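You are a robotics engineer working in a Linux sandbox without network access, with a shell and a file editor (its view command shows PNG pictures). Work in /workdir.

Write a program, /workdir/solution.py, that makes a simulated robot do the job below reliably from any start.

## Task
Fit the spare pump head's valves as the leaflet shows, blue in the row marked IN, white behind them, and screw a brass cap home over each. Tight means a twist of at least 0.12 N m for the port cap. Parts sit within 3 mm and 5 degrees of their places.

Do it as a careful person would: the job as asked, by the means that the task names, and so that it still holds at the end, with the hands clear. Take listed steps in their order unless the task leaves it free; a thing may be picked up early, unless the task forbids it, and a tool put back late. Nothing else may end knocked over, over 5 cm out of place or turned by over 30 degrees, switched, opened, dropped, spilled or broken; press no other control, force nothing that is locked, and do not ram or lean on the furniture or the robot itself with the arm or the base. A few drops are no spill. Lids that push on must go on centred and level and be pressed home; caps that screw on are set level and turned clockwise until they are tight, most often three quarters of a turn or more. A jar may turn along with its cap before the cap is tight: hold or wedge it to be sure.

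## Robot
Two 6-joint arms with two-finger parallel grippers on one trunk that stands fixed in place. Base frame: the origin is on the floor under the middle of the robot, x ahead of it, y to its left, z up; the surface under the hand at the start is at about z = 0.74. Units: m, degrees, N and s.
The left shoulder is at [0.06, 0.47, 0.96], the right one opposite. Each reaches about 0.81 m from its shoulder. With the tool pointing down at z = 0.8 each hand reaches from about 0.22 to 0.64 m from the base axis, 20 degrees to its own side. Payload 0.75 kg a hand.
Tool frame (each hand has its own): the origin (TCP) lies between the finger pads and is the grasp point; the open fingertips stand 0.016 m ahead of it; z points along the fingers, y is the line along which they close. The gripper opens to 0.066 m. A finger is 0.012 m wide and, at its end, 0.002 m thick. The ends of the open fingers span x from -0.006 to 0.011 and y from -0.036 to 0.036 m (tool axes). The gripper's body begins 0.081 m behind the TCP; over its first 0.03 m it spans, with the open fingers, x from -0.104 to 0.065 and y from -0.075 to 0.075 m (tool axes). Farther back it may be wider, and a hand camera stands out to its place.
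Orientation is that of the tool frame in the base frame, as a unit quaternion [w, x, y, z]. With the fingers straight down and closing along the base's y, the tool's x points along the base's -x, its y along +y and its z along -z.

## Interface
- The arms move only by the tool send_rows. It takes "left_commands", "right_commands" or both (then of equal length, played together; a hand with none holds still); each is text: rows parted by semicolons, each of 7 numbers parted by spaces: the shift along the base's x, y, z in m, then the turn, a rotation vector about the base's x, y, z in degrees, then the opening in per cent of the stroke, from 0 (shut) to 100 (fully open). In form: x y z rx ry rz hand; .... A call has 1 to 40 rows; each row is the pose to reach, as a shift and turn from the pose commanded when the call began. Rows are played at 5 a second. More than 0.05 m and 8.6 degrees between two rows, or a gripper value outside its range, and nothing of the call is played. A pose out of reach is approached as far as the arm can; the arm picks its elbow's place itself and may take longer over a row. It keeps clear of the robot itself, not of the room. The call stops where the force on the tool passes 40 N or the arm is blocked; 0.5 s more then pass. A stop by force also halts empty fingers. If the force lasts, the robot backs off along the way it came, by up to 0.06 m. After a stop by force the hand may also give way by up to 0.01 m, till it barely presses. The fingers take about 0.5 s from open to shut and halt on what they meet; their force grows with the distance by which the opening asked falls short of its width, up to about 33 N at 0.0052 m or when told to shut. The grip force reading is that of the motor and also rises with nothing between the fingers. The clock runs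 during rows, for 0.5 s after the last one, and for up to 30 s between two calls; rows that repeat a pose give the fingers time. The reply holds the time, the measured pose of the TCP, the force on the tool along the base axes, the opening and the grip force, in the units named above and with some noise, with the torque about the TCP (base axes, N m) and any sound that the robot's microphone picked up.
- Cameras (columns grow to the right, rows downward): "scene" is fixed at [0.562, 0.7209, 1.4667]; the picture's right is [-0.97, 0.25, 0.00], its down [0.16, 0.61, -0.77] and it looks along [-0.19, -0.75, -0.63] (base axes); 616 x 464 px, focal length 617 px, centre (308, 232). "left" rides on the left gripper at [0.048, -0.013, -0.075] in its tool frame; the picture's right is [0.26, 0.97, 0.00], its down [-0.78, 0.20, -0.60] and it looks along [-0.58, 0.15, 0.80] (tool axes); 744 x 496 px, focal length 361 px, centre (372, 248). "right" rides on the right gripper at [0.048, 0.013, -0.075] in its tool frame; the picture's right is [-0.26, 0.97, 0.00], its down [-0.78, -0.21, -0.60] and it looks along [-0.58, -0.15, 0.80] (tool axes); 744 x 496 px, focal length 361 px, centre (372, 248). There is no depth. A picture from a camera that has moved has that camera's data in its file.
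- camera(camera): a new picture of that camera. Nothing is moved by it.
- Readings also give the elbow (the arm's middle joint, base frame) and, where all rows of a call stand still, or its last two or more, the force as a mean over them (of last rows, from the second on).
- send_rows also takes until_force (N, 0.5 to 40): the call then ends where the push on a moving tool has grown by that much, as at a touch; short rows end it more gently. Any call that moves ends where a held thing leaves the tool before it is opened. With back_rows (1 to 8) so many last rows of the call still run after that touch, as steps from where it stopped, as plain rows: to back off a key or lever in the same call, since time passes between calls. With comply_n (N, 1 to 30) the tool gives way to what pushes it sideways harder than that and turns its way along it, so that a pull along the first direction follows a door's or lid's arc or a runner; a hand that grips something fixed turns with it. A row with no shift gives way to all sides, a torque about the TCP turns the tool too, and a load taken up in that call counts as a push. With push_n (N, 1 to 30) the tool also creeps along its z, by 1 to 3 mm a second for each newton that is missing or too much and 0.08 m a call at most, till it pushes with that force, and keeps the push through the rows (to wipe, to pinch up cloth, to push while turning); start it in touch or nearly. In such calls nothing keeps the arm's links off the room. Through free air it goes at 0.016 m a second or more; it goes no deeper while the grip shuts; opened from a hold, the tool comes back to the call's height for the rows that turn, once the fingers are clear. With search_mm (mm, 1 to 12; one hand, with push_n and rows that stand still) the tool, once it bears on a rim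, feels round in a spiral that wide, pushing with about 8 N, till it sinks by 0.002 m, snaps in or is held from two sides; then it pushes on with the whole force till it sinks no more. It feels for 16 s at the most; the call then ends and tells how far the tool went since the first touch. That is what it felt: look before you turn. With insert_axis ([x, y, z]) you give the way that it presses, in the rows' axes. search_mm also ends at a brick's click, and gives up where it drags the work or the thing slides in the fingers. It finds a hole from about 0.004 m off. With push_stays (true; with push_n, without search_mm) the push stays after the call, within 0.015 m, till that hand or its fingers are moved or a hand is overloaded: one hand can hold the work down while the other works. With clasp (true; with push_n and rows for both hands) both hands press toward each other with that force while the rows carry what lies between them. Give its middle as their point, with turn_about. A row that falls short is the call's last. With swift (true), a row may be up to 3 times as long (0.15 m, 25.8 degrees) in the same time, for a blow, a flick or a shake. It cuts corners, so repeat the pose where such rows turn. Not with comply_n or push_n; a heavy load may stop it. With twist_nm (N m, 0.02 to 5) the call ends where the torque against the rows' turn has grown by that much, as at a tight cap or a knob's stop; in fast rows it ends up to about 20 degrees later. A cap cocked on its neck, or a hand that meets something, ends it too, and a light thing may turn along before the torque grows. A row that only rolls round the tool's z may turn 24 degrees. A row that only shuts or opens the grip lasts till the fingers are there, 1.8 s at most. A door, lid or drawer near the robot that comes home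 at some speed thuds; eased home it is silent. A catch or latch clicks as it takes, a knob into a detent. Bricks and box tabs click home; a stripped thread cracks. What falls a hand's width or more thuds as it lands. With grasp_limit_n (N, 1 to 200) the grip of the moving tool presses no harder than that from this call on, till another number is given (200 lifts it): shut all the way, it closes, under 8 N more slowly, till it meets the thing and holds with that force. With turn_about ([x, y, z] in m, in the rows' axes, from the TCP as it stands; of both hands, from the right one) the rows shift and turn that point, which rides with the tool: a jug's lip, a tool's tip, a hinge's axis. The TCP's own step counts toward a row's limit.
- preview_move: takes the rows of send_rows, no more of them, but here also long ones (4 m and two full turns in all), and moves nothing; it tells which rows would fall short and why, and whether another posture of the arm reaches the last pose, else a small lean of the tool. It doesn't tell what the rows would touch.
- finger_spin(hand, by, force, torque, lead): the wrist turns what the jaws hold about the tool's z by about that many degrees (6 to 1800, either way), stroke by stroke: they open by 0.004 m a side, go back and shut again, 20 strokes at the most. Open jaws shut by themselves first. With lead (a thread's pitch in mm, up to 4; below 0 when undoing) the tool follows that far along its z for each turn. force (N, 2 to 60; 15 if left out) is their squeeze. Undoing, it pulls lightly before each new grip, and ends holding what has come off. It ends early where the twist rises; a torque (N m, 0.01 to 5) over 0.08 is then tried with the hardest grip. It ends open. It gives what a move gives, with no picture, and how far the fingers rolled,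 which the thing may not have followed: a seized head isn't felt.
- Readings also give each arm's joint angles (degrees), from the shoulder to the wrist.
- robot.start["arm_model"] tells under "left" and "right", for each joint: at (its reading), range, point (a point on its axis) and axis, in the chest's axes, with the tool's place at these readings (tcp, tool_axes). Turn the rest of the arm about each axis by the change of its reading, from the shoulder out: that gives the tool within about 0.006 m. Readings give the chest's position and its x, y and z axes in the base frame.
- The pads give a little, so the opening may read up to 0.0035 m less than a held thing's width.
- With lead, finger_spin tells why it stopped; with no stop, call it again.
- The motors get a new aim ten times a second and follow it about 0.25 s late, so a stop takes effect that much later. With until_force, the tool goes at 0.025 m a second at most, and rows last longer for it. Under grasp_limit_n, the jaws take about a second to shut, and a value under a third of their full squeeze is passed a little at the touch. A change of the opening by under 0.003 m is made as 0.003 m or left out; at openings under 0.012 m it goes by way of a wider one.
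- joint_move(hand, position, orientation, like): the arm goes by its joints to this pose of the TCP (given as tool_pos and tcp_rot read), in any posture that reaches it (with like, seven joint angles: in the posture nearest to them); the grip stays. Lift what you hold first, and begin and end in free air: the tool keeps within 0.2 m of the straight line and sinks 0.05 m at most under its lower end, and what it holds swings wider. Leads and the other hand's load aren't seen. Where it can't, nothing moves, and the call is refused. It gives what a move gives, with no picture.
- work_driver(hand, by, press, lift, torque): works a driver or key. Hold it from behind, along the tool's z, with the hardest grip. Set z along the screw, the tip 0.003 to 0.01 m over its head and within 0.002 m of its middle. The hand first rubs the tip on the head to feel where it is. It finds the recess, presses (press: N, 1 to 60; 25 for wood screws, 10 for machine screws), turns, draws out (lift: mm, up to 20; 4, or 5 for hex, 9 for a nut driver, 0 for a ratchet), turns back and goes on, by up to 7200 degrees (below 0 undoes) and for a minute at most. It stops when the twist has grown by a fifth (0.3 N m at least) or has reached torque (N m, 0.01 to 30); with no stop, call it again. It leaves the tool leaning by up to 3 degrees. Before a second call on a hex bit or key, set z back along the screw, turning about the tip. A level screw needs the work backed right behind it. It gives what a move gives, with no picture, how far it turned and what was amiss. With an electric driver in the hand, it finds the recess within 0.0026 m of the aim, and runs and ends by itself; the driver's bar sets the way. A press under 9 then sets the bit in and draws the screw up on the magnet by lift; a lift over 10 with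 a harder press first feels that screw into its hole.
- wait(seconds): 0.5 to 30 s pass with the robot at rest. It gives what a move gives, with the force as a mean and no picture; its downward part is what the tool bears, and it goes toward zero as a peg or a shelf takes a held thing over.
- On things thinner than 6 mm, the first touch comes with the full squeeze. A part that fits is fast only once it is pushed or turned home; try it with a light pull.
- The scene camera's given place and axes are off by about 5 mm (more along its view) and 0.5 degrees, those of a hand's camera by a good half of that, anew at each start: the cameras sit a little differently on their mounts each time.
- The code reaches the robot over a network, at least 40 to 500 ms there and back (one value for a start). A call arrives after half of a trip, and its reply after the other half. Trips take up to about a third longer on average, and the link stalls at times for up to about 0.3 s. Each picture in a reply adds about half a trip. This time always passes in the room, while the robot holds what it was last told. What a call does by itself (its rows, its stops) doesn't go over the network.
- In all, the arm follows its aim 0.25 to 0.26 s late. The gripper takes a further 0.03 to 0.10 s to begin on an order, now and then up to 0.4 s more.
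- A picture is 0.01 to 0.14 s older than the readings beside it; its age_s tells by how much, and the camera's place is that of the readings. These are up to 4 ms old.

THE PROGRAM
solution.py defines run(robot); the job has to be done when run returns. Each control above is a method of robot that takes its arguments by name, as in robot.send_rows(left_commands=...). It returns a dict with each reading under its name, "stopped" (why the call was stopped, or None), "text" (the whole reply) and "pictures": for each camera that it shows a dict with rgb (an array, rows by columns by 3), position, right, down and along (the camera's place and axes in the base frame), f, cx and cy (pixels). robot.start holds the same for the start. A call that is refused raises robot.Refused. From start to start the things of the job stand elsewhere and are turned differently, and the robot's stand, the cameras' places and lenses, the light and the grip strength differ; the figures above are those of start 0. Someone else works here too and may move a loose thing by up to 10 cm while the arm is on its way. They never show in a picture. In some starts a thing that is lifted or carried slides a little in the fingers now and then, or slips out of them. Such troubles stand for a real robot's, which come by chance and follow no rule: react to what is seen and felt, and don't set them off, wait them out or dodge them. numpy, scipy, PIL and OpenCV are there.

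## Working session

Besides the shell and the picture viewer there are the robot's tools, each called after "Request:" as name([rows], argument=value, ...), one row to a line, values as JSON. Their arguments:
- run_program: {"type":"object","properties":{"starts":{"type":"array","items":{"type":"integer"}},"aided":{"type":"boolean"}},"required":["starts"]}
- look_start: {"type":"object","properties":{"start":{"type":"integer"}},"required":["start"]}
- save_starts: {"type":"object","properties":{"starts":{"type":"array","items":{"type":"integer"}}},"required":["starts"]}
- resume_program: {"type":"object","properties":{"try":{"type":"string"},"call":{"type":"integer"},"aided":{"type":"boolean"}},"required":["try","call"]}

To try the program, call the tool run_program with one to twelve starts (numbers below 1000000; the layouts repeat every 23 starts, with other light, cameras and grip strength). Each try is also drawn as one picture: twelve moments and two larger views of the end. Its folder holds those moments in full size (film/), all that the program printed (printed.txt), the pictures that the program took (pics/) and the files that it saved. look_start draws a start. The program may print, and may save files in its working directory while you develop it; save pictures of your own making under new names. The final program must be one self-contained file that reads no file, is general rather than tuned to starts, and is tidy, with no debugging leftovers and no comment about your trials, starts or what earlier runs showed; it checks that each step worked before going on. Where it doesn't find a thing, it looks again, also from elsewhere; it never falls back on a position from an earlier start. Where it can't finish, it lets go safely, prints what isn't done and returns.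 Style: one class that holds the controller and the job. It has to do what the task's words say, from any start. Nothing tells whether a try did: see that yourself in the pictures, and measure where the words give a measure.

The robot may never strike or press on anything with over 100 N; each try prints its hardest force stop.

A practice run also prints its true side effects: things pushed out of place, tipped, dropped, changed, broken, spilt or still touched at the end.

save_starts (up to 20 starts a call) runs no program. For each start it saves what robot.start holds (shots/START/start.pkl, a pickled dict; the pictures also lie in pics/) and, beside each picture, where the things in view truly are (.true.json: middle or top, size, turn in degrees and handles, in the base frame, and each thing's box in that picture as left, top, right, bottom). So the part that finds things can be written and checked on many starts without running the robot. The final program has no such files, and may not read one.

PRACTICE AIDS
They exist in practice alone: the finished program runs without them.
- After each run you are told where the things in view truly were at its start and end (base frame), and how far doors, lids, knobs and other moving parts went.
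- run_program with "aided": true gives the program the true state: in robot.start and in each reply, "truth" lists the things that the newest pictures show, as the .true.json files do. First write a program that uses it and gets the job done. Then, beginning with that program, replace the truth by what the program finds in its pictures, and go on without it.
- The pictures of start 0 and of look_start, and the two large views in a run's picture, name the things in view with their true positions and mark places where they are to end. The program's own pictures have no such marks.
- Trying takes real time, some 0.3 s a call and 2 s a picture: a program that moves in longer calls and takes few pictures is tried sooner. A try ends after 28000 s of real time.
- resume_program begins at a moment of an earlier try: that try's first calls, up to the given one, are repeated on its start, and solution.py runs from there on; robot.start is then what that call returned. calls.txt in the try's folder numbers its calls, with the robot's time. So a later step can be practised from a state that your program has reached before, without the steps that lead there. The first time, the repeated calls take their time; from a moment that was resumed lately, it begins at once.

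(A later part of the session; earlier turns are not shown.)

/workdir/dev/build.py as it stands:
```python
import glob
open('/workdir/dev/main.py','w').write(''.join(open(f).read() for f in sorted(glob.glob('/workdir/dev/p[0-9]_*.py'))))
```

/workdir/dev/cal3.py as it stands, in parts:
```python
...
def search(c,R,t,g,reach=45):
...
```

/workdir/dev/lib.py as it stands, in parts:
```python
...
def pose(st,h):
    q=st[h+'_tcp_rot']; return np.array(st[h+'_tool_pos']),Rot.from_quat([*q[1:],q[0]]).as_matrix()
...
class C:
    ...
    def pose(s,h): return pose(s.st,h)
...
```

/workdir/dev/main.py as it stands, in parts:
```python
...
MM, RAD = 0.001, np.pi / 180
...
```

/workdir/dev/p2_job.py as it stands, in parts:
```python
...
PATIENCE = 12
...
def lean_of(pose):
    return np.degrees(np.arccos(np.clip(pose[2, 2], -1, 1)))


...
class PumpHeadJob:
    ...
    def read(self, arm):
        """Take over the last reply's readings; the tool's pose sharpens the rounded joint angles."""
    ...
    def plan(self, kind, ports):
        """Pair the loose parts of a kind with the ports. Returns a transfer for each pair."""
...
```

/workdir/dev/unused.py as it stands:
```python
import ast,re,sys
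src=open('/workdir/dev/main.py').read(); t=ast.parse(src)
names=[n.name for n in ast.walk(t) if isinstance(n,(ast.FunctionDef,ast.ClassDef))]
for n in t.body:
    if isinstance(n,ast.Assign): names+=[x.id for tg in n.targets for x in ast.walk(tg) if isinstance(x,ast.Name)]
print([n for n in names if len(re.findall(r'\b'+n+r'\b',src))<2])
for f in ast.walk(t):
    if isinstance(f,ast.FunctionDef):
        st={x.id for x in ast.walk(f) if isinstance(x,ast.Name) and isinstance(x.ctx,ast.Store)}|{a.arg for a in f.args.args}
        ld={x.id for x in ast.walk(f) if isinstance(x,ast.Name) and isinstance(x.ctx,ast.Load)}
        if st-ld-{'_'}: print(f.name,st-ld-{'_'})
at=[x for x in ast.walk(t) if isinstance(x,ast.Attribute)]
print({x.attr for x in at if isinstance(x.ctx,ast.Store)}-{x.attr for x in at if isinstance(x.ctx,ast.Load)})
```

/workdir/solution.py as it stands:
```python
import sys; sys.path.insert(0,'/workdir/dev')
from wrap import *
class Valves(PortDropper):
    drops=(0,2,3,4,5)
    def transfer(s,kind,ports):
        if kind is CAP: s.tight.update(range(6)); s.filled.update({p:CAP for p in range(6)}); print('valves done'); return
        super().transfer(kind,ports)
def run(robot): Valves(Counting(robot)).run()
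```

```bash
cd /workdir; sed -n 900,1227p dev/p2_job.py; cat dev/e9.py
```

```text
    def seize(self, part, plan):
        """Take a part by its waist, however it lies."""
        arm, kind, heading, tilt = plan.arm, part.kind, plan.heading, plan.tilt
        along = tool_axes(heading, tilt)[2]

        def grasp():
            waist = apply(part.pose, kind.waist * UP)
            floor = RIM if waist[2] > 32 * MM else 8 * MM * on_plate(waist)
            point = waist + 4.5 * MM * along
            return np.r_[point[:2], max(point[2], floor + (1.5 + 5 * abs(np.sin(tilt * RAD))) * MM)]

        def track(doubt, reach):
            pivot = standing(middle_of(part), heading)
            spread = [8, 3, 6, doubt, doubt, 1]
            fit = self.measure_about(self.observe(arm), kind.fallen, part.pose, pivot, spread, reach)
            if fit.share > 0.4:
                part.pose = fit.pose

        self.use(arm)
        self.travel(arm, backed_off(grasp(), heading, tilt), heading, tilt, kind.opening + SLACK)
        track(4, 20)
        self.move(arm, tool_pose(grasp() - 12 * MM * along, heading, tilt), 0.02)
        track(3, 16)
        self.settle(arm, tool_pose(grasp(), heading, tilt))
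        self.grip(arm, 0, grasp_limit_n=200)
        if arm.width < kind.width - 3 * MM:
            raise Setback(f"the jaws missed a {kind.name}")
        track(3, 16)
        self.take(arm, part)

    def set_down(self, arm):
        """Put the held part on a free spot of the bench, as upright as the arm can get it, and draw back."""
        part, axis = arm.load, (tool_pose(0 * UP, 0, 0) @ arm.held)[:3, 2]
        spot, heading, tilt = self.landings(arm, part.kind, [np.arctan2(axis[0], axis[2]) / RAD])[1][0]
        tool = tool_pose(0 * UP, heading, tilt)
        lowest = min(surface(part.kind.body, tool @ arm.held)[..., 2].min(), apply(tool, hand_points(0))[:, 2].min())
        self.travel(arm, spot + (12 * MM - lowest) * UP, heading, tilt)
        self.observe(arm)
        self.move(arm, tool_pose(spot - (2 * MM + lowest) * UP, heading, tilt), 0.003, touching=True)
        self.grip(arm, part.kind.opening + SLACK)
        part.pose, part.ready, arm.load = self.true_pose(arm) @ arm.held, False, None
        self.parts.append(part)
        self.move(arm, tool_pose(backed_off(spot, heading, tilt), heading, tilt))

    def shift(self, part):
        """Move a part that has fallen over, or stands badly, to a free spot."""
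        self.patience -= 1
        plan = self.plan_shift(part)
        if plan.strain > 9:
            raise Setback(f"a {part.kind.name} lies where the hands cannot take it")
        self.seize(part, plan)
        self.set_down(plan.arm)

    def rescue(self, part):
        """Look at a part that may have fallen over, and set it right if it has."""
        arm = self.hover(middle_of(part))
        if arm is None or not self.examine(arm, self.observe(arm), part):
            self.parts = [other for other in self.parts if other is not part]
            raise Setback(f"a {part.kind.name} is not where it was left")
        if not part.ready:
            self.shift(part)

    # ---- Fitting parts

    @staticmethod
    def carrying(arm, base, heading):
        """The tool's pose that has the held part upright with its base at a point."""
        tool = inv(arm.held)
        return standing(base, heading - stance_of(tool)[1]) @ tool

    def check_hold(self, arm):
        """Sight the head and measure the held part again, which may have slid down or swung about the fingertips."""
        kind, view, tool = arm.load.kind, self.observe(arm), self.true_pose(arm)
        pivot = standing(*stance_of(tool)[:2])
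        firm, slid = (self.measure_about(view, kind.outline, tool @ arm.held, pivot, spread, reach) for spread, reach in
                      (([0.3, 0.5, 0.3, 0.3, 0.3, 0.3], 3), ([0.7, 3, 0.7, 0.6, 0.4, 3], 24)))
        if slid.score > firm.score + 12:
            arm.held = inv(tool) @ slid.pose
        width, held = arm.taken
        askew = abs(arm.width - width) > 2.5 * MM or lean_of(inv(held) @ arm.held) > 10
        if askew or max(firm.share, slid.share) < 0.32:
            raise Setback(f"a {kind.name} is no longer held as it was")

    def fit_valve(self, plan):
        """Lower the held valve into its pocket and let go just above the floor, with the fingertips above the rim."""
        arm, kind, port, heading = plan.arm, plan.kind, PORTS[plan.port], plan.place
        for outwards in np.array([-0.6, -0.6, -1.8, 0.6, -2.8]) * MM:
            spot = apply(standing(port, self.bearing(arm, port)), [outwards, 0, 0])
            self.raise_over(arm, spot + (RIM + 12 * MM) * UP, heading)
            self.settle(arm, self.carrying(arm, spot + (RIM + 3 * MM) * UP, heading), upright=3 * MM)
            corner = apply(inv(arm.held), hand_points(kind.width))[:, 2].min()
            depth = np.clip(RIM + 1.5 * MM - corner, kind.seat + 2 * MM, kind.seat + 6 * MM)
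            self.move(arm, self.carrying(arm, spot + depth * UP, heading), 0.005, touching=True)
            if (self.true_pose(arm) @ arm.held)[2, 3] < kind.seat + 7.5 * MM:
                self.grip(arm, kind.width + 5 * MM)
                arm.load = None
                return
        raise Setback(f"a {kind.name} does not go into its pocket")

    def raise_over(self, arm, base, heading):
        """Bring the held part's base to a point above a port and check the hold."""
        pose = self.carrying(arm, base, heading)
        if near(apply(self.true_pose(arm), TIP), [apply(pose, TIP)], 10 * MM):
            self.move(arm, pose, 0.008)
        else:
            self.travel(arm, *stance_of(pose))
        self.check_hold(arm)

    def check_valve(self, plan):
        """See whether a valve sits on the floor of its pocket; one that stands proud is pressed down."""
        arm, kind, port, heading, tilt = plan.arm, plan.kind, PORTS[plan.port], plan.place, plan.tilt
        for height in np.array([5, 12, -2]) * MM:
            self.travel(arm, backed_off(port + (RIM + height) * UP, heading, min(tilt, 27)), heading, tilt,
                        max(arm.opening, kind.width + 5 * MM))
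            view = self.observe(arm)
            fit = self.measure(view, in_port(kind.outline, kind.seat), standing(port + kind.seat * UP),
                               [3, 3, 0.1, 0.7, 0.7, 4], 20)
            found = fit.share > (0.38 if plain_top(view, arm.bench, kind, fit.pose) else 0.55)
            if found and abs(fit.pose[2, 3] - kind.seat) < 2.5 * MM:
                self.filled[plan.port], self.patience = kind, PATIENCE
                return True
            if found and fit.pose[2, 3] > kind.seat:
                top = apply(standing(port, heading), [3 * MM, 0, kind.seat + kind.height])
                self.travel(arm, top + 18 * MM * UP, heading, tilt, 0)
                self.move(arm, tool_pose(top, heading, tilt), 0.003, touching=True)
        return False

    def free_valve(self, plan):
        """Take out a valve if it is stuck aslant in a port, with its foot on the edge of the pocket."""
        kind, view, foot = plan.kind, self.observe(plan.arm), PORTS[plan.port] + POCKET_EDGE * UP
        outline, leaning = in_port(kind.outline, POCKET_EDGE, ASLANT), frame((0, ASLANT * RAD, 0))
        fit = max((self.measure(view, outline, standing(foot, heading) @ leaning, [3, 2, 0.1, 0.7, 0.7, 0.7], 4)
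                   for heading in range(0, 360, 20)), key=lambda fit: fit.score)
        if fit.share > 0.35 and plain_top(view, plan.arm.bench, kind, fit.pose):
            self.shift(SimpleNamespace(kind=kind, pose=fit.pose, ready=False))

    def sweep(self, arm, plan, height, start, end):
        """Tool poses that turn about a port from one angle of the stroke to another, clockwise as it grows."""
        angles = np.linspace(start, end, int(abs(end - start) / 7.6) + 2)[1:]
        return [self.carrying(arm, PORTS[plan.port] + height * UP, plan.place + STROKE / 2 - angle) for angle in angles]

    def set_cap(self, plan):
        """Set the held cap level on its port, over the valve's top, and give it the first stroke."""
        arm, heading = plan.arm, plan.place + STROKE / 2
        for outwards in np.array([-0.3, -0.8, 0.8, -1.8, 1.8, -2.8, 2.8, 0]) * MM:
            spot = apply(standing(PORTS[plan.port], heading), [outwards, 0, 0])
            self.raise_over(arm, spot + (RIM + 15 * MM) * UP, heading)
            self.settle(arm, self.carrying(arm, spot + (RIM + 9 * MM) * UP, heading), 0.9 * MM, 2 * MM)
            self.move(arm, self.carrying(arm, spot + (CAP_RESTS - 3 * MM) * UP, heading), 0.003, touching=True)
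            if arm.width > 5 * MM and (self.true_pose(arm) @ arm.held)[2, 3] < CAP_RESTS + 1.3 * MM:
                arm.load, self.filled[plan.port] = None, CAP
                self.follow(arm, self.sweep(arm, plan, CAP_RESTS - 4 * MM, 0, STROKE), touching=True, twist_nm=0.25)
                return
        raise Setback("a cap does not go into its port")

    def measure_cap(self, view, plan, heights):
        """The height of a level cap on a port and the angle of the stroke at which the jaws meet its flats."""
        heading = plan.place + STROKE / 2
        fits = [self.measure(view, in_port(cap_outline, height), standing(PORTS[plan.port] + height * UP, heading),
                             [1.5, 1.5, 8, 0.5, 0.5, 2], 8, (0, 20, 40)) for height in heights]
        fit = max(fits, key=lambda fit: fit.score)
        if fit.share > 0.42 and lean_of(fit.pose) < 4:
            return fit.pose[2, 3], (heading - yaw_of(fit.pose) + 15) % 60 - 15
        return None

    def check_cap(self, plan):
        """See whether a cap rests level on a port."""
        arm, top = plan.arm, PORTS[plan.port] + (CAP_RESTS + CAP.height) * UP
        steps = np.arange(-6, 7) * MM
        for height, turn in ((10 * MM, 0), (18 * MM, STROKE / 2)):
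            self.travel(arm, top + height * UP, plan.place + turn, plan.tilt, CAP.opening + SLACK)
            view = self.observe(arm)
            brass = colour_masks(view, top + level_grid(steps, steps, 0), arm.bench)[0][CAP].mean()
            if brass > 0.4 and self.measure_cap(view, plan, [CAP_RESTS]):
                self.filled[plan.port] = CAP
                return True
        return False

    def screw(self, plan):
        """Turn a cap stroke by stroke until it is down on the rim and has stopped the hand in two strokes running.

        The more strokes it stops, the more of its measured height is put down to the camera's error.
        """
        arm, height, angle, binds, unseen = plan.arm, CAP_RESTS, STROKE, 0, 0
        arm.held = inv(tool_pose(CAP.hold * UP, 0, plan.tilt))
        if arm.opening > 0:
            self.use(arm)
            point = PORTS[plan.port] + (height + CAP.hold) * UP
            self.travel(arm, point, plan.place - STROKE / 2, plan.tilt, CAP.opening)
        for stroke in range(45):
            self.follow(arm, self.sweep(arm, plan, height, angle, 0), CAP.opening)
            angle = 0
            if binds or unseen or stroke % 4 == 0:
                heights = [height] if stroke and not unseen else np.linspace(CAP.seat, CAP_RESTS, 3)
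                found = self.measure_cap(self.observe(arm), plan, heights)
                unseen = 0 if found else unseen + 1
                if unseen == 3 or binds == 6:
                    break
                height, phase = found or (height, 0)
                if found and binds >= 2 and height < CAP.seat + (0.1 + 0.4 * binds) * MM:
                    self.tight.add(plan.port)
                    self.patience = PATIENCE
                    return
                if abs(phase) > 5:
                    self.follow(arm, self.sweep(arm, plan, height, 0, phase))
                    angle = phase
            press = 3 * MM if height > CAP_RESTS - 0.6 * MM else 1 * MM
            step, end, bound = 20 if height < CAP.seat + 0.7 * MM else 2 * STROKE, max(STROKE, angle + 25), False
            while angle < end and not bound:
                start, angle = angle, min(angle + step, end)
                stop = self.follow(arm, self.sweep(arm, plan, height - press, start, angle), 0, touching=True,
                                   twist_nm=0.25, grasp_limit_n=TURNING_GRIP)
                bound = bool(stop) or arm.width > 22.3 * MM
                height = max(height - PITCH * (angle - start) / 360, CAP.seat)
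            binds = binds + 1 if bound else 0
            angle = wrap(plan.place + STROKE / 2 - stance_of(self.true_pose(arm))[1])
        if height > CAP_RESTS - 1 * MM:
            self.filled[plan.port] = BLUE if plan.port in self.row(BLUE) else WHITE
        raise Setback("a cap does not screw down level and tight")

    # ---- The job

    def transfer(self, kind, ports):
        plans = self.plan(kind, ports)
        if not plans:
            self.patience -= 3
            raise Setback(f"a {kind.name} is missing")
        plan = plans[0] if kind is CAP else max(plans, key=lambda plan: plan.cost)
        if plan.cost > 11 or plan.cost > 3.5 and plan.cost > self.plan_shift(plan.part).strain + 3.5:
            self.shift(plan.part)
            return
        self.fetch(plan)
        self.pending = plan
        if kind is CAP:
            self.set_cap(plan)
            self.screw(plan)
        else:
            self.fit_valve(plan)
            if not self.check_valve(plan):
                raise Setback(f"a {kind.name} does not sit in its pocket")
        self.pending = None

    def let_go(self, arm):
        """Empty a hand without dropping anything, and draw it back."""
        self.grip(arm, arm.opening)
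        if arm.load is not None and arm.width > 5 * MM:
            self.set_down(arm)
        arm.load = None
        if arm.opening < arm.width - 1 * MM:
            self.grip(arm, arm.width + 6 * MM)
        point, heading, tilt = stance_of(self.true_pose(arm))
        self.move(arm, tool_pose(np.r_[point[:2], max(point[2], SAFE)], heading, tilt), touching=True)

    def finish(self, plan):
        """See to a part that may be in a port already, such as one that has fallen in or is half screwed on."""
        self.use(plan.arm)
        if plan.kind is not CAP:
            if not self.check_valve(plan):
                self.free_valve(plan)
        elif self.filled.get(plan.port) is CAP or self.check_cap(plan):
            self.pending = plan
            self.grip(plan.arm, CAP.opening)
            self.screw(plan)
        self.pending = None

    def resume(self):
        """Take up the work after a setback, at the port where it was broken off."""
        arm, plan = self.busy, self.pending
        at_port = plan is not None and near(apply(self.true_pose(arm), TIP), [PORTS[plan.port]], 0.03)
        self.let_go(arm)
        if at_port or plan is not None and self.filled.get(plan.port) is CAP:
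            self.finish(plan)
        self.pending = None

    def work(self):
        if self.busy is None:
            self.prepare()
        else:
            self.resume()
        if len(self.tight) < 6:
            self.survey()
            kind, ports = self.jobs_left()[0]
            for port in ports:
                if kind in self.missing():
                    self.finish(self.plan_at(kind, port))
        while len(self.tight) < 6 and self.patience > 0:
            fallen = [part for part in self.parts if not part.ready]
            if fallen:
                self.rescue(fallen[0])
            else:
                self.transfer(*self.jobs_left()[0])

    def jobs_left(self):
        """Each kind of part that is still to be fitted, in the leaflet's order, with the ports that lack it."""
        jobs = [(kind, [port for port in self.row(kind) if port not in self.filled]) for kind in (BLUE, WHITE)]
        jobs.append((CAP, [port for port in self.row(CAP) if self.filled.get(port) is not CAP]))
        return [(kind, ports) for kind, ports in jobs if ports]

    def withdraw(self):
        self.let_go(self.busy)
        self.park(self.busy)

    def attempt(self, step):
        """Run a step. Returns whether it went through."""
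        try:
            step()
        except (Setback, self.robot.Refused, ValueError, cv2.error) as trouble:
            print(f"Setback: {trouble}.")
            self.patience -= 1
            return False
        return True

    def run(self):
        while len(self.tight) < 6 and self.patience > 0:
            self.attempt(self.work)
        for _ in range(3):
            if self.busy is None or self.attempt(self.withdraw):
                break
        left = [f"{len(ports)} x {kind.name} to fit" for kind, ports in self.jobs_left()]
        if len(self.tight) < 6:
            print("Not done:", ", ".join(left + [f"{6 - len(self.tight)} x cap to tighten."]))
        else:
            print("All six valves are fitted and all six caps are tight.")


def run(robot):
    PumpHeadJob(robot).run()
"""seated against cocked fits in the last view of each valve check"""
import sys,os,re,glob; sys.path.insert(0,'/workdir/dev'); os.chdir('/tmp')
from wrap import *
from multiprocessing import Pool
os.chdir('/workdir')
def one(a):
    tag,f,kind,port=a; v=loadv(f); kind=BLUE if kind=='blue' else WHITE
    poses=[standing(PORTS[port]+POCKET_EDGE*UP,h)@frame((0,ASLANT*RAD,0)) for h in range(0,360,20)]
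    c=max((PumpHeadJob.measure(v,in_port(kind.outline,POCKET_EDGE,ASLANT),p,[3,2,0.1,0.7,0.7,0.7],4) for p in poses),key=lambda f:f.score)
    s=PumpHeadJob.measure(v,in_port(kind.outline,kind.seat),standing(PORTS[port]+kind.seat*UP),[3,3,0.1,0.7,0.7,4],20)
    return tag,f[9:-4],kind.name[0],s.share,s.score,lean_of(s.pose),c.share,c.score,lean_of(c.pose)
jobs=[]
for f in sorted(sum((glob.glob(f'runs/{r}_start*/log.txt') for r in sys.argv[1:]),[])):
    looks=[]; drop=False
    for l in open(f):
        if m:=re.search(r'  look (\d+)',l): looks.append(int(m[1]))
        if 'DROP' in l: drop=True
        if m:=re.search(r'CHECK check_valve (\w+) valve (\d) (\w+)',l):
            if m[3]=='True': jobs.append(('drop' if drop else 'set',f[:-7]+'v%03d.pkl'%looks[-1],m[1],int(m[2])))
            drop=False
R=Pool(2).map(one,jobs)
A=np.array([r[3:] for r in R]); print(len(R),'seated lean pct',np.percentile(A[:,2],[50,90,100]))
for r in sorted(R,key=lambda r:r[4]-r[7])[:8]: print(*r[:3],'seated %.2f %.0f lean %.1f | cocked %.2f %.0f lean %.1f'%r[3:])
```

```bash
cd /workdir; python3 - <<'E'
p='dev/p2_job.py'; s=open(p).read()
old='''            if found and abs(fit.pose[2, 3] - kind.seat) < 2.5 * MM:
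                self.filled[plan.port], self.patience = kind, PATIENCE
                return True
            if found and fit.pose[2, 3] > kind.seat:
'''
new='''            if found and abs(fit.pose[2, 3] - kind.seat) < 2.5 * MM and lean_of(fit.pose) < 6:
                self.filled[plan.port], self.patience = kind, PATIENCE
                return True
            if found and fit.pose[2, 3] > kind.seat + 2.5 * MM:
'''
assert old in s; open(p,'w').write(s.replace(old,new))
E
python3 dev/build.py; cat dev/wrap.py; time python3 dev/e9.py 033 036 037
```

```text
"""debug wrapper around main.PumpHeadJob: logs to log.txt, saves views"""
import sys,pickle,time,traceback,os; sys.path.insert(0,'/workdir/dev')
import main
from main import *
np.set_printoptions(suppress=True,linewidth=220,formatter={'float':lambda x:'%.1f'%x})
def six(x): return np.r_[np.degrees(x[:3]),x[3:]*1000]
class Counting:
    def __init__(s,robot,n=0): s._r=robot; s.n=n; s.start=robot.start; s.Refused=robot.Refused
    def __getattr__(s,k):
        f=getattr(s._r,k)
        def g(**kw):
            if k=='send_rows' and (h:=s.__dict__.pop('hook',None)): kw={a:h(b) if a.endswith('commands') else b for a,b in kw.items()}
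            s.n+=1; s.last=f(**kw); return s.last
        return g
LOG=open('log.txt','a',buffering=1)
class Dbg(PumpHeadJob):
    nv=0; keep=True
    def log(s,*a): print('%4.0f #%d'%(s.reply['t'],s.robot.n),*a,file=LOG)
    def send(s,arm,aims,opening,**o):
        stop=super().send(arm,aims,opening,**o); r=s.reply
        odd=[l for l in r['text'].split('\n') if l.strip() and not l.startswith(('left','right','chest','t:'))]+[l for l in r['text'].split('\n') if l.startswith(('left hand','right hand'))]
        p,h,t=stance_of(s.true_pose(arm))
        s.log('  ',arm.name[0],sys._getframe(2).f_code.co_name if 0 else '',len(aims),'tip',p*1000,'h%.1f t%.1f w%.1f'%(h,t,arm.width*1000),'F',np.array(r[arm.name+'_contact_force']),'Tz',r[arm.name+'_ft_torque'][2],*(['STOP',stop] if stop else []),*odd)
        return stop
    def learn_leads(s,arm,q,way):
        m=s.jacobian(arm,q)@(arm.q-q); m[3:]=(inv(s.head)@arm.reading)[:3,:3]@m[3:]
        s.log('        miss',six(m),'q',np.degrees(q).round()); super().learn_leads(arm,q,way)
    def look(s,arm):
        v=super().look(arm); s.nv+=1; v.n=s.nv; v.items=[]; v.arm=arm.name; s.flush(); s.view=v; v.raw=v.pose.copy(); v.truth=s.robot.last.get('truth'); v.base=s.base_of(arm)
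        s.log('  look',v.n); return v
    def flush(s):
        v=s.__dict__.pop('view',None)
        if v is None: return
        im=np.clip(v.rgb,0,255).astype('u1').copy()
        for outline,pose,col in v.items:
            pose=inv(v.pose)@pose
            for u,w in in_picture(v,outline(inv(pose)[:3,3]),pose)[2]: cv2.circle(im,(int(round(u)),int(round(w))),1,col,-1)
        cv2.imwrite('v%03d.jpg'%v.n,im[...,::-1],[1,85])
        if s.keep: pickle.dump(dict(png=cv2.imencode('.png',v.rgb.astype('u1'))[1],hidden=cv2.imencode('.png',v.hidden)[1],pose=v.pose,f=v.f,centre=v.centre,head=s.head,arm=v.arm,truth=v.truth,base=v.base,filled={k:x.name for k,x in s.filled.items()}),open('v%03d.pkl'%v.n,'wb'))
    def sight_head(s,arm,view):
        old=s.true_pose(arm); ok=super().sight_head(arm,view)
        s.log('  sight',ok,'%.2f %d'%(LAST[0].share,LAST[0].count),six(np.r_[twist_of(s.true_pose(arm)@inv(old))[:3],(s.true_pose(arm)-old)[:3,3]]))
        capped=[p for p,k in s.filled.items() if k is CAP]
        view.items.append((lambda e:head_outline(e,capped),np.eye(4),(255,0,0) if ok else (90,0,0))); return ok
    def measure(s,view,outline,pose,*a,**k):
        f=super().measure(view,outline,pose,*a,**k)
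        s.log('  fit',outline.__name__[:5],f.share>.5,'%.2f %d'%(f.share,f.count),f.pose[:3,3]*1000,'yaw %.1f lean %.1f'%(yaw_of(f.pose),lean_of(f.pose)),'moved',six(twist_of(inv(pose)@f.pose)))
        if hasattr(view,'items'): view.items.append((outline,f.pose,(0,255,0) if f.share>.5 else (255,0,255)))
        return f
    def transfer(s,kind,ports):
        s.checkpoint(kind.name+str(ports)); super().transfer(kind,ports)
    def fetch(s,p):
        s.log('PLAN',p.arm.name,p.part.kind.name,p.part.pose[:2,3]*1000,'port',p.port,'tilt',p.tilt,'pick %.0f place %.0f cost %.2f'%(p.pick,p.place,p.cost)); super().fetch(p)
    def attempt(s,step):
        def logged():
            try: step()
            except Exception as e: s.log('SETBACK',str(e).replace('; the commanded pose is now the measured one','')[-60:],'@','>'.join(dict.fromkeys(f.name for f in traceback.extract_tb(e.__traceback__)[2:]))); raise
        return super().attempt(logged)
    def examine(s,arm,view,part):
        ok=super().examine(arm,view,part); f=SIZED[0]
        s.log('EXAMINE',part.kind.name,ok,'%.2f %.2f'%(f.share,f.cover),middle_of(part)*1000,'lean %.0f low %.1f'%(lean_of(f.pose),surface(part.kind.body,f.pose)[...,2].min()*1000),part.ready)
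        view.items.append((part.kind.fallen,f.pose,(0,255,255))); return ok
    def rescue(s,part):
        s.checkpoint('rescue'); super().rescue(part)
    def seize(s,part,p):
        s.log('SEIZE',p.arm.name,part.kind.name,'h%.0f t%.0f strain %.1f cost %.1f'%(p.heading-s.bearing(p.arm,middle_of(part)),p.tilt,p.strain,p.cost)); super().seize(part,p)
    def set_down(s,arm):
        part=arm.load; super().set_down(arm); s.log('SETDOWN',middle_of(part)*1000,'lean %.0f'%lean_of(part.pose))
    def survey(s):
        s.checkpoint('survey'); super().survey(); s.log('SURVEYED',len(s.parts),[k.name for k in s.missing()])
    def solve(s,arm,pose,q):
        try: return super().solve(arm,pose,q)
        except Setback:
            p,h,t=stance_of(pose); s.log('NOSOLVE',arm.name,p*1000,'h%.0f t%.0f'%(h-s.bearing(arm,p),t),'q',np.degrees(q).round(),'strain %.1f'%s.strain(arm,p,np.array([h]),np.array([t]))[0]); raise
    def run(s):
        try: super().run()
        finally: s.flush(); s.log('END',len(s.tight))
    def checkpoint(s,tag):
        d={k:v for k,v in s.__dict__.items() if k not in('robot','view')}
        d['first_views']=[SimpleNamespace(log=v.log.astype('f2'),hidden=v.hidden,pose=v.pose,f=v.f,centre=v.centre) for v in s.first_views] if tag in('survey','rescue') else []; pickle.dump((d,s.robot.n),open('ck_%d.pkl'%s.robot.n,'wb')); s.log('CHECKPOINT',tag)
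LAST=[None]
for name in ('search_outline','fit_outline'):
    def hook(f=getattr(main,name)):
        def g(*a,**k): LAST[0]=f(*a,**k); return LAST[0]
        return g
    setattr(main,name,hook())
SIZED=[None]
def _size(*a,f=main.size_up): SIZED[0]=f(*a); return SIZED[0]
main.size_up=_size
def _chk(name):
    def f(s,plan):
        ok=getattr(PumpHeadJob,name)(s,plan); s.log('CHECK',name,plan.kind.name,plan.port,ok); return ok
    setattr(Dbg,name,f)
_chk('check_cap'); _chk('check_valve')
class Quick(Dbg):
    def screw(s,plan):
        arm=plan.arm; s.grip(arm,CAP.opening); s.measure_cap(s.observe(arm),plan,np.linspace(CAP.seat, CAP_RESTS, 3)); s.tight.add(plan.port); s.patience=PATIENCE
class Dropper(Quick):
    """practice only: lets parts fall on the way, to try the recovery"""
    drops=(0,2,4,6,8,12)
    def raise_over(s,arm,base,heading):
        n=len(s.filled)+len(s.tight); n=len(s.filled) if len(s.filled)<6 else 6+2*len(s.tight); done=s.__dict__.setdefault('done',set())
        if n in s.drops and n not in done:
            done.add(n); pc=100*(arm.width+7*MM)/WIDE
            def hook(text):
                rows=[r.split() for r in text.split(';')]; k=np.random.default_rng().integers(2,max(3,len(rows)-2))
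                for r in rows[k:]: r[6]='%.1f'%pc
                s.log('DROP',arm.load.kind.name,k,len(rows)); return ';'.join(' '.join(r) for r in rows)
            s.robot.hook=hook; s.travel(arm,*stance_of(s.carrying(arm,base+25*MM*UP,heading))); raise Setback('practice drop')
        super().raise_over(arm,base,heading)
class PortDropper(Quick):
    """practice only: lets parts fall just above a port, to try the recovery"""
    drops=(1,4,6,8,10,12,14,16)
    def screw(s,plan): (Dbg if not s.tight else Quick).screw(s,plan)
    def raise_over(s,arm,base,heading):
        n=len(s.filled) if len(s.filled)<6 else 6+2*len(s.tight); done=s.__dict__.setdefault('done',set())
        if n in s.drops and n not in done:
            done.add(n); g=np.random.default_rng(); r=0 if n in(6,8) else g.uniform(0,6); a=g.uniform(0,6.3)
            other=[p for p in s.row(CAP) if s.filled.get(p) is not CAP and p!=s.pending.port]
            if n==8: base=np.r_[PORTS[other[-1]][:2],base[2]]
            base=base+r*MM*np.array([np.cos(a),np.sin(a),0]); super().raise_over(arm,base,heading); s.settle(arm,s.carrying(arm,base,heading))
            s.log('DROP',arm.load.kind.name,s.pending.port,'off %.1f'%r); s.grip(arm,arm.width+5*MM); arm.load=None; raise Setback('practice drop')
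        super().raise_over(arm,base,heading)
class Empty(Dbg):
    """practice only: the port checks on ports that are empty"""
    def run(s):
        s.prepare(); s.survey()
        for kind in (BLUE,WHITE):
            for port in s.row(kind): s.finish(s.plan_at(kind,port)); s.filled.clear()
def restore(robot,path,cls=Dbg):
    d,n=pickle.load(open('/workdir/runs/'+path,'rb')); c=cls.__new__(cls); c.__dict__.update(d); c.robot=Counting(robot,n)
    kinds={k.name:k for k in (BLUE,WHITE,CAP)}
    for p in c.parts+([c.pending.part] if c.pending else []): p.kind=kinds[p.kind.name]
    for v in c.first_views: v.log=v.log.astype('f4')
    c.filled={p:kinds[k.name] for p,k in c.filled.items()}
    return c
def loadv(f):
    d=pickle.load(open(f,'rb')); p=d['pose']
    v=make_view(dict(rgb=cv2.imdecode(d['png'],1),right=p[:3,0],down=p[:3,1],along=p[:3,2],position=p[:3,3],f=d['f'],cx=d['centre'][0]+.5,cy=d['centre'][1]+.5))
    v.hidden=cv2.imdecode(d['hidden'],0); v.d=d; return v
64 seated lean pct [1.1 2.0 13.4]
drop start110/v016 b seated 0.38 5 lean 10.9 | cocked 0.58 30 lean 24.4
set start71/v142 w seated 0.40 -0 lean 13.4 | cocked 0.46 18 lean 26.0
set start101/v030 b seated 0.56 28 lean 0.5 | cocked 0.54 23 lean 19.3
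set start107/v062 w seated 0.63 29 lean 2.6 | cocked 0.54 23 lean 23.3
set start85/v051 b seated 0.57 32 lean 1.4 | cocked 0.57 24 lean 17.8
set start107/v052 b seated 0.54 29 lean 2.6 | cocked 0.54 21 lean 17.8
set start94/v067 b seated 0.58 30 lean 0.6 | cocked 0.54 21 lean 18.6
set start107/v111 w seated 0.65 33 lean 2.1 | cocked 0.54 24 lean 21.5
real	1m11.622s
user	2m18.815s
sys	0m0.619s
```

```bash
cd /workdir; grep -h "EXAMINE" runs/02[7-9]_*/log.txt runs/03*/log.txt -H | python3 -c "
import sys,re
for l in sys.stdin:
    m=re.search(r'runs/(\S+)/log.txt: *(\d+) #\d+ EXAMINE (\w+)( valve)? (\w+) (\S+) (\S+) \[(.*?)\] lean (\d+) low (\S+)',l)
    p=[float(x) for x in m[8].split()]
    if abs(p[0])<97 and abs(p[1])<69 and float(m[6])>0.36: print(m[1],m[2],m[3],m[5],m[6],m[7],p,m[9],m[10])
"
```

```text
027_start56 560 white True 0.42 1.54 [46.5, 33.4, 37.1] 31 21.1
027_start58 79 blue True 0.64 1.46 [-41.3, 13.0, 51.1] 1 38.1
027_start58 84 blue True 0.65 1.06 [-41.4, 13.2, 50.9] 2 37.8
027_start59 574 white True 0.40 1.33 [45.0, 46.0, 21.0] 25 5.3
027_start59 580 white True 0.47 0.95 [47.4, 34.0, 34.8] 47 19.0
027_start61 68 blue True 0.56 0.27 [-21.0, 7.8, 42.9] 113 31.4
027_start61 73 blue True 0.62 0.18 [-20.7, 7.0, 43.7] 116 31.9
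027_start61 206 blue True 0.63 0.53 [-85.7, -43.4, 19.0] 102 9.4
027_start61 211 blue True 0.64 0.62 [-85.5, -43.8, 19.8] 102 10.0
027_start61 683 cap True 0.51 1.25 [-26.6, 11.4, 50.1] 37 35.5
027_start61 690 cap True 0.49 0.96 [-26.5, 12.7, 48.0] 35 33.5
028_start64 810 cap True 0.65 0.78 [4.6, -61.5, 20.6] 57 6.0
028_start64 818 cap True 0.68 1.01 [4.7, -61.5, 20.7] 57 6.2
029_start72 64 blue True 0.66 1.52 [-46.5, -7.8, 50.6] 0 37.7
029_start72 71 blue True 0.66 0.97 [-46.7, -7.5, 50.5] 1 37.5
030_start57 612 cap True 0.72 0.87 [11.4, -62.5, 16.8] 179 5.9
030_start57 619 cap True 0.71 1.11 [11.1, -62.9, 17.9] 170 5.5
030_start78 434 white True 0.74 0.99 [94.3, -21.2, 23.2] 2 10.1
030_start78 440 white True 0.74 1.13 [94.4, -21.2, 23.9] 2 10.7
030_start78 642 cap True 0.68 1.28 [19.1, 2.1, 45.4] 176 33.9
030_start78 649 cap True 0.75 1.10 [19.2, 2.2, 45.4] 176 34.0
036_start101 123 blue True 0.61 1.10 [-1.2, -28.2, 38.7] 28 22.8
036_start101 128 blue True 0.58 1.01 [-3.0, -28.0, 36.5] 24 20.9
036_start107 159 blue True 0.59 0.91 [49.1, -29.8, 47.1] 25 31.5
036_start107 166 blue True 0.58 0.68 [45.0, -23.8, 35.9] 21 20.4
036_start107 317 white True 0.48 1.30 [-1.3, 20.0, 46.1] 41 30.0
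036_start107 323 white False 0.46 1.11 [-1.3, 20.0, 46.1] 41 31.4
036_start107 574 white True 0.49 1.34 [-1.9, 20.9, 44.9] 42 28.9
036_start107 579 white False 0.47 1.06 [-1.9, 20.9, 44.9] 42 28.1
036_start107 606 white True 0.48 1.36 [-1.9, 22.2, 43.4] 42 27.4
036_start107 612 white False 0.48 1.11 [-1.9, 22.2, 43.4] 41 30.2
036_start107 641 white True 0.51 1.37 [-1.3, 19.5, 46.9] 41 30.8
036_start107 647 white False 0.44 1.12 [-1.3, 19.5, 46.9] 41 30.9
036_start107 676 white True 0.52 1.28 [-1.9, 20.5, 45.4] 42 29.4
036_start107 682 white False 0.46 1.01 [-1.9, 20.5, 45.4] 43 29.5
036_start107 708 white False 0.48 1.36 [-2.5, 29.5, 34.0] 42 29.8
036_start110 130 blue True 0.69 1.02 [0.8, -20.8, 43.9] 22 28.4
036_start110 135 blue True 0.59 0.85 [0.1, -22.1, 39.6] 24 24.0
036_start110 590 white True 0.61 1.15 [-0.3, 28.0, 42.5] 27 26.7
036_start110 599 white True 0.58 0.91 [-0.1, 28.2, 43.9] 19 28.7
036_start110 1112 cap True 0.60 1.23 [-13.3, -1.7, 48.0] 166 35.0
036_start110 1118 cap True 0.56 1.00 [-13.6, -1.9, 47.2] 166 34.1
036_start71 162 blue True 0.61 1.12 [46.3, -27.0, 37.4] 38 21.3
036_start71 228 blue True 0.62 1.03 [46.1, -26.8, 37.5] 38 21.4
036_start71 816 cap True 0.59 1.45 [-53.5, 16.9, 52.7] 51 38.0
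036_start71 860 cap True 0.63 1.01 [-53.6, 17.0, 52.6] 52 37.9
036_start85 123 blue True 0.56 1.14 [-1.6, -28.5, 46.6] 17 31.5
036_start85 129 blue True 0.55 0.93 [-4.0, -26.1, 36.6] 27 20.8
036_start85 261 white False 0.41 1.34 [2.0, 28.0, 34.0] 34 33.9
036_start85 409 white False 0.40 1.32 [3.5, 29.5, 34.0] 27 35.1
036_start94 145 blue True 0.49 1.12 [-3.4, -18.3, 34.8] 15 19.9
036_start94 201 blue True 0.51 1.05 [-2.5, -19.3, 36.8] 21 21.4
036_start94 353 white True 0.48 1.21 [-43.1, 19.5, 52.8] 23 37.3
036_start94 394 white False 0.47 0.93 [-43.1, 19.5, 52.8] 19 31.1
036_start94 422 white False 0.45 1.38 [-49.0, 41.5, 34.0] 17 30.2
036_start94 642 white False 0.48 1.26 [-47.5, 28.0, 34.0] 23 37.1
036_start94 648 white False 0.47 1.59 [-47.5, 46.0, 34.0] 23 25.0
036_start94 809 white True 0.50 1.10 [-46.9, 29.2, 40.2] 19 25.0
036_start94 816 white False 0.46 1.01 [-46.9, 29.2, 40.2] 18 30.8
036_start94 844 white True 0.49 1.23 [-44.2, 18.9, 52.8] 20 37.5
036_start94 850 white False 0.47 0.89 [-44.2, 18.9, 52.8] 20 30.7
036_start94 877 white False 0.46 1.29 [-47.5, 28.0, 34.0] 24 34.3
036_start94 882 white False 0.46 1.55 [-47.5, 47.5, 34.0] 17 26.8
037_start110 194 blue True 0.49 0.70 [-45.9, -0.0, 43.7] 87 33.4
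037_start110 200 blue False 0.45 0.48 [-45.9, -0.0, 43.7] 95 28.7
037_start110 233 blue False 0.45 0.77 [-64.0, -5.0, 34.0] 36 -1.1
037_start110 329 blue False 0.41 0.64 [-64.0, -5.0, 34.0] 23 27.7
037_start110 412 blue True 0.57 0.55 [-44.6, 0.1, 45.2] 98 35.9
037_start110 418 blue False 0.47 0.46 [-44.6, 0.1, 45.2] 95 29.6
037_start110 450 blue False 0.41 0.77 [-64.0, -5.0, 34.0] 35 -1.2
037_start111 438 white True 0.52 1.32 [44.1, 22.5, 44.5] 26 28.8
037_start111 444 white True 0.49 1.21 [45.6, 18.6, 49.9] 34 34.0
037_start111 487 white True 0.53 0.87 [44.2, 24.3, 43.6] 25 27.9
037_start111 725 white True 0.58 1.08 [46.7, 28.6, 40.6] 16 25.6
037_start111 734 white True 0.51 1.05 [47.2, 23.6, 47.5] 13 32.9
037_start94 534 white True 0.49 1.50 [1.6, 28.8, 40.7] 26 24.9
037_start94 571 white False 0.44 1.24 [1.6, 28.8, 40.7] 22 32.2
037_start94 595 white False 0.48 1.37 [5.0, 47.5, 34.0] 23 24.9
```

```bash
cd /workdir; python3 dev/build.py; python3 dev/unused.py; awk 'length>120{print FILENAME": "FNR}' dev/main.py; python3 -m pyflakes dev/main.py 2>&1 | head; cp dev/main.py solution.py; cp dev/main.py dev/good_038.py; sed -n 1,60p solution.py; grep -n "open(\|pickle\|truth\|#" solution.py
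```

```text
['__init__']
set()
python3.13: No module named pyflakes
"""Fits the spare pump head's six valves and screws a brass cap home over each.

Places are kept in the pump head's frame: the origin on the bench under its middle, x along the rows of ports and y
away from the robot. A stance is the place of the fingertips, the heading that the tool leans towards, and its tilt.
The arms are soft and their readings are off, so each arm's model is corrected whenever its camera sees the head.
"""
import itertools
from collections import namedtuple
from types import SimpleNamespace

import cv2
import numpy as np
from scipy import ndimage, optimize

MM, RAD = 0.001, np.pi / 180
UP = np.array([0.0, 0, 1])

BENCH_HEIGHT = 0.74
RIM = 40 * MM
PLATE = np.array([97, 69]) * MM
PORTS = np.array([[x, y, 0] for y in (-25, 25) for x in (-48, 0, 48)]) * MM
VALVE_BODY = ((9.7, 0.2, 3), (10, 6, 9.6), (7.45, 9.7, 25))
CAP_BODY = ((10.4, 0.5, 6.3), (15, 7, 8.8), (11, 9, 21.7))


def frame(turn=(0, 0, 0), shift=(0, 0, 0)):
    """4x4 transform from a rotation vector (radians) and a shift."""
    out = np.eye(4)
    out[:3, :3] = cv2.Rodrigues(np.array(turn, float))[0]
    out[:3, 3] = shift
    return out


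def nudge(x):
    return frame(x[:3], x[3:6])


def twist_of(pose):
    """Inverse of nudge."""
    r = pose[:3, :3]
    axis = np.array([r[2, 1] - r[1, 2], r[0, 2] - r[2, 0], r[1, 0] - r[0, 1]]) / 2
    sine, cosine = np.linalg.norm(axis), (np.trace(r) - 1) / 2
    if cosine < -0.99:
        return np.r_[cv2.Rodrigues(r)[0].ravel(), pose[:3, 3]]
    return np.r_[axis * np.arctan2(sine, cosine) / max(sine, 1e-12), pose[:3, 3]]


def inv(pose):
    out = np.eye(4)
    out[:3, :3] = pose[:3, :3].T
    out[:3, 3] = -pose[:3, :3].T @ pose[:3, 3]
    return out


def apply(pose, points):
    return np.asarray(points) @ pose[:3, :3].T + pose[:3, 3]


def make_view(picture):
    rgb = picture["rgb"].astype(np.float32)
415:# A part is held at "hold" above its base when it stands and at "waist" when it has fallen. It comes to rest at one
416:# of the leans in "rests", and "tips" are the greatest leans from which it surely falls to each but the last.
692:    # ---- The arms' model
775:    # ---- Moving
884:    # ---- Choosing stances
1051:    # ---- Looking
1270:    # ---- Taking parts and putting them down
1375:    # ---- Fitting parts
1533:    # ---- The job
```

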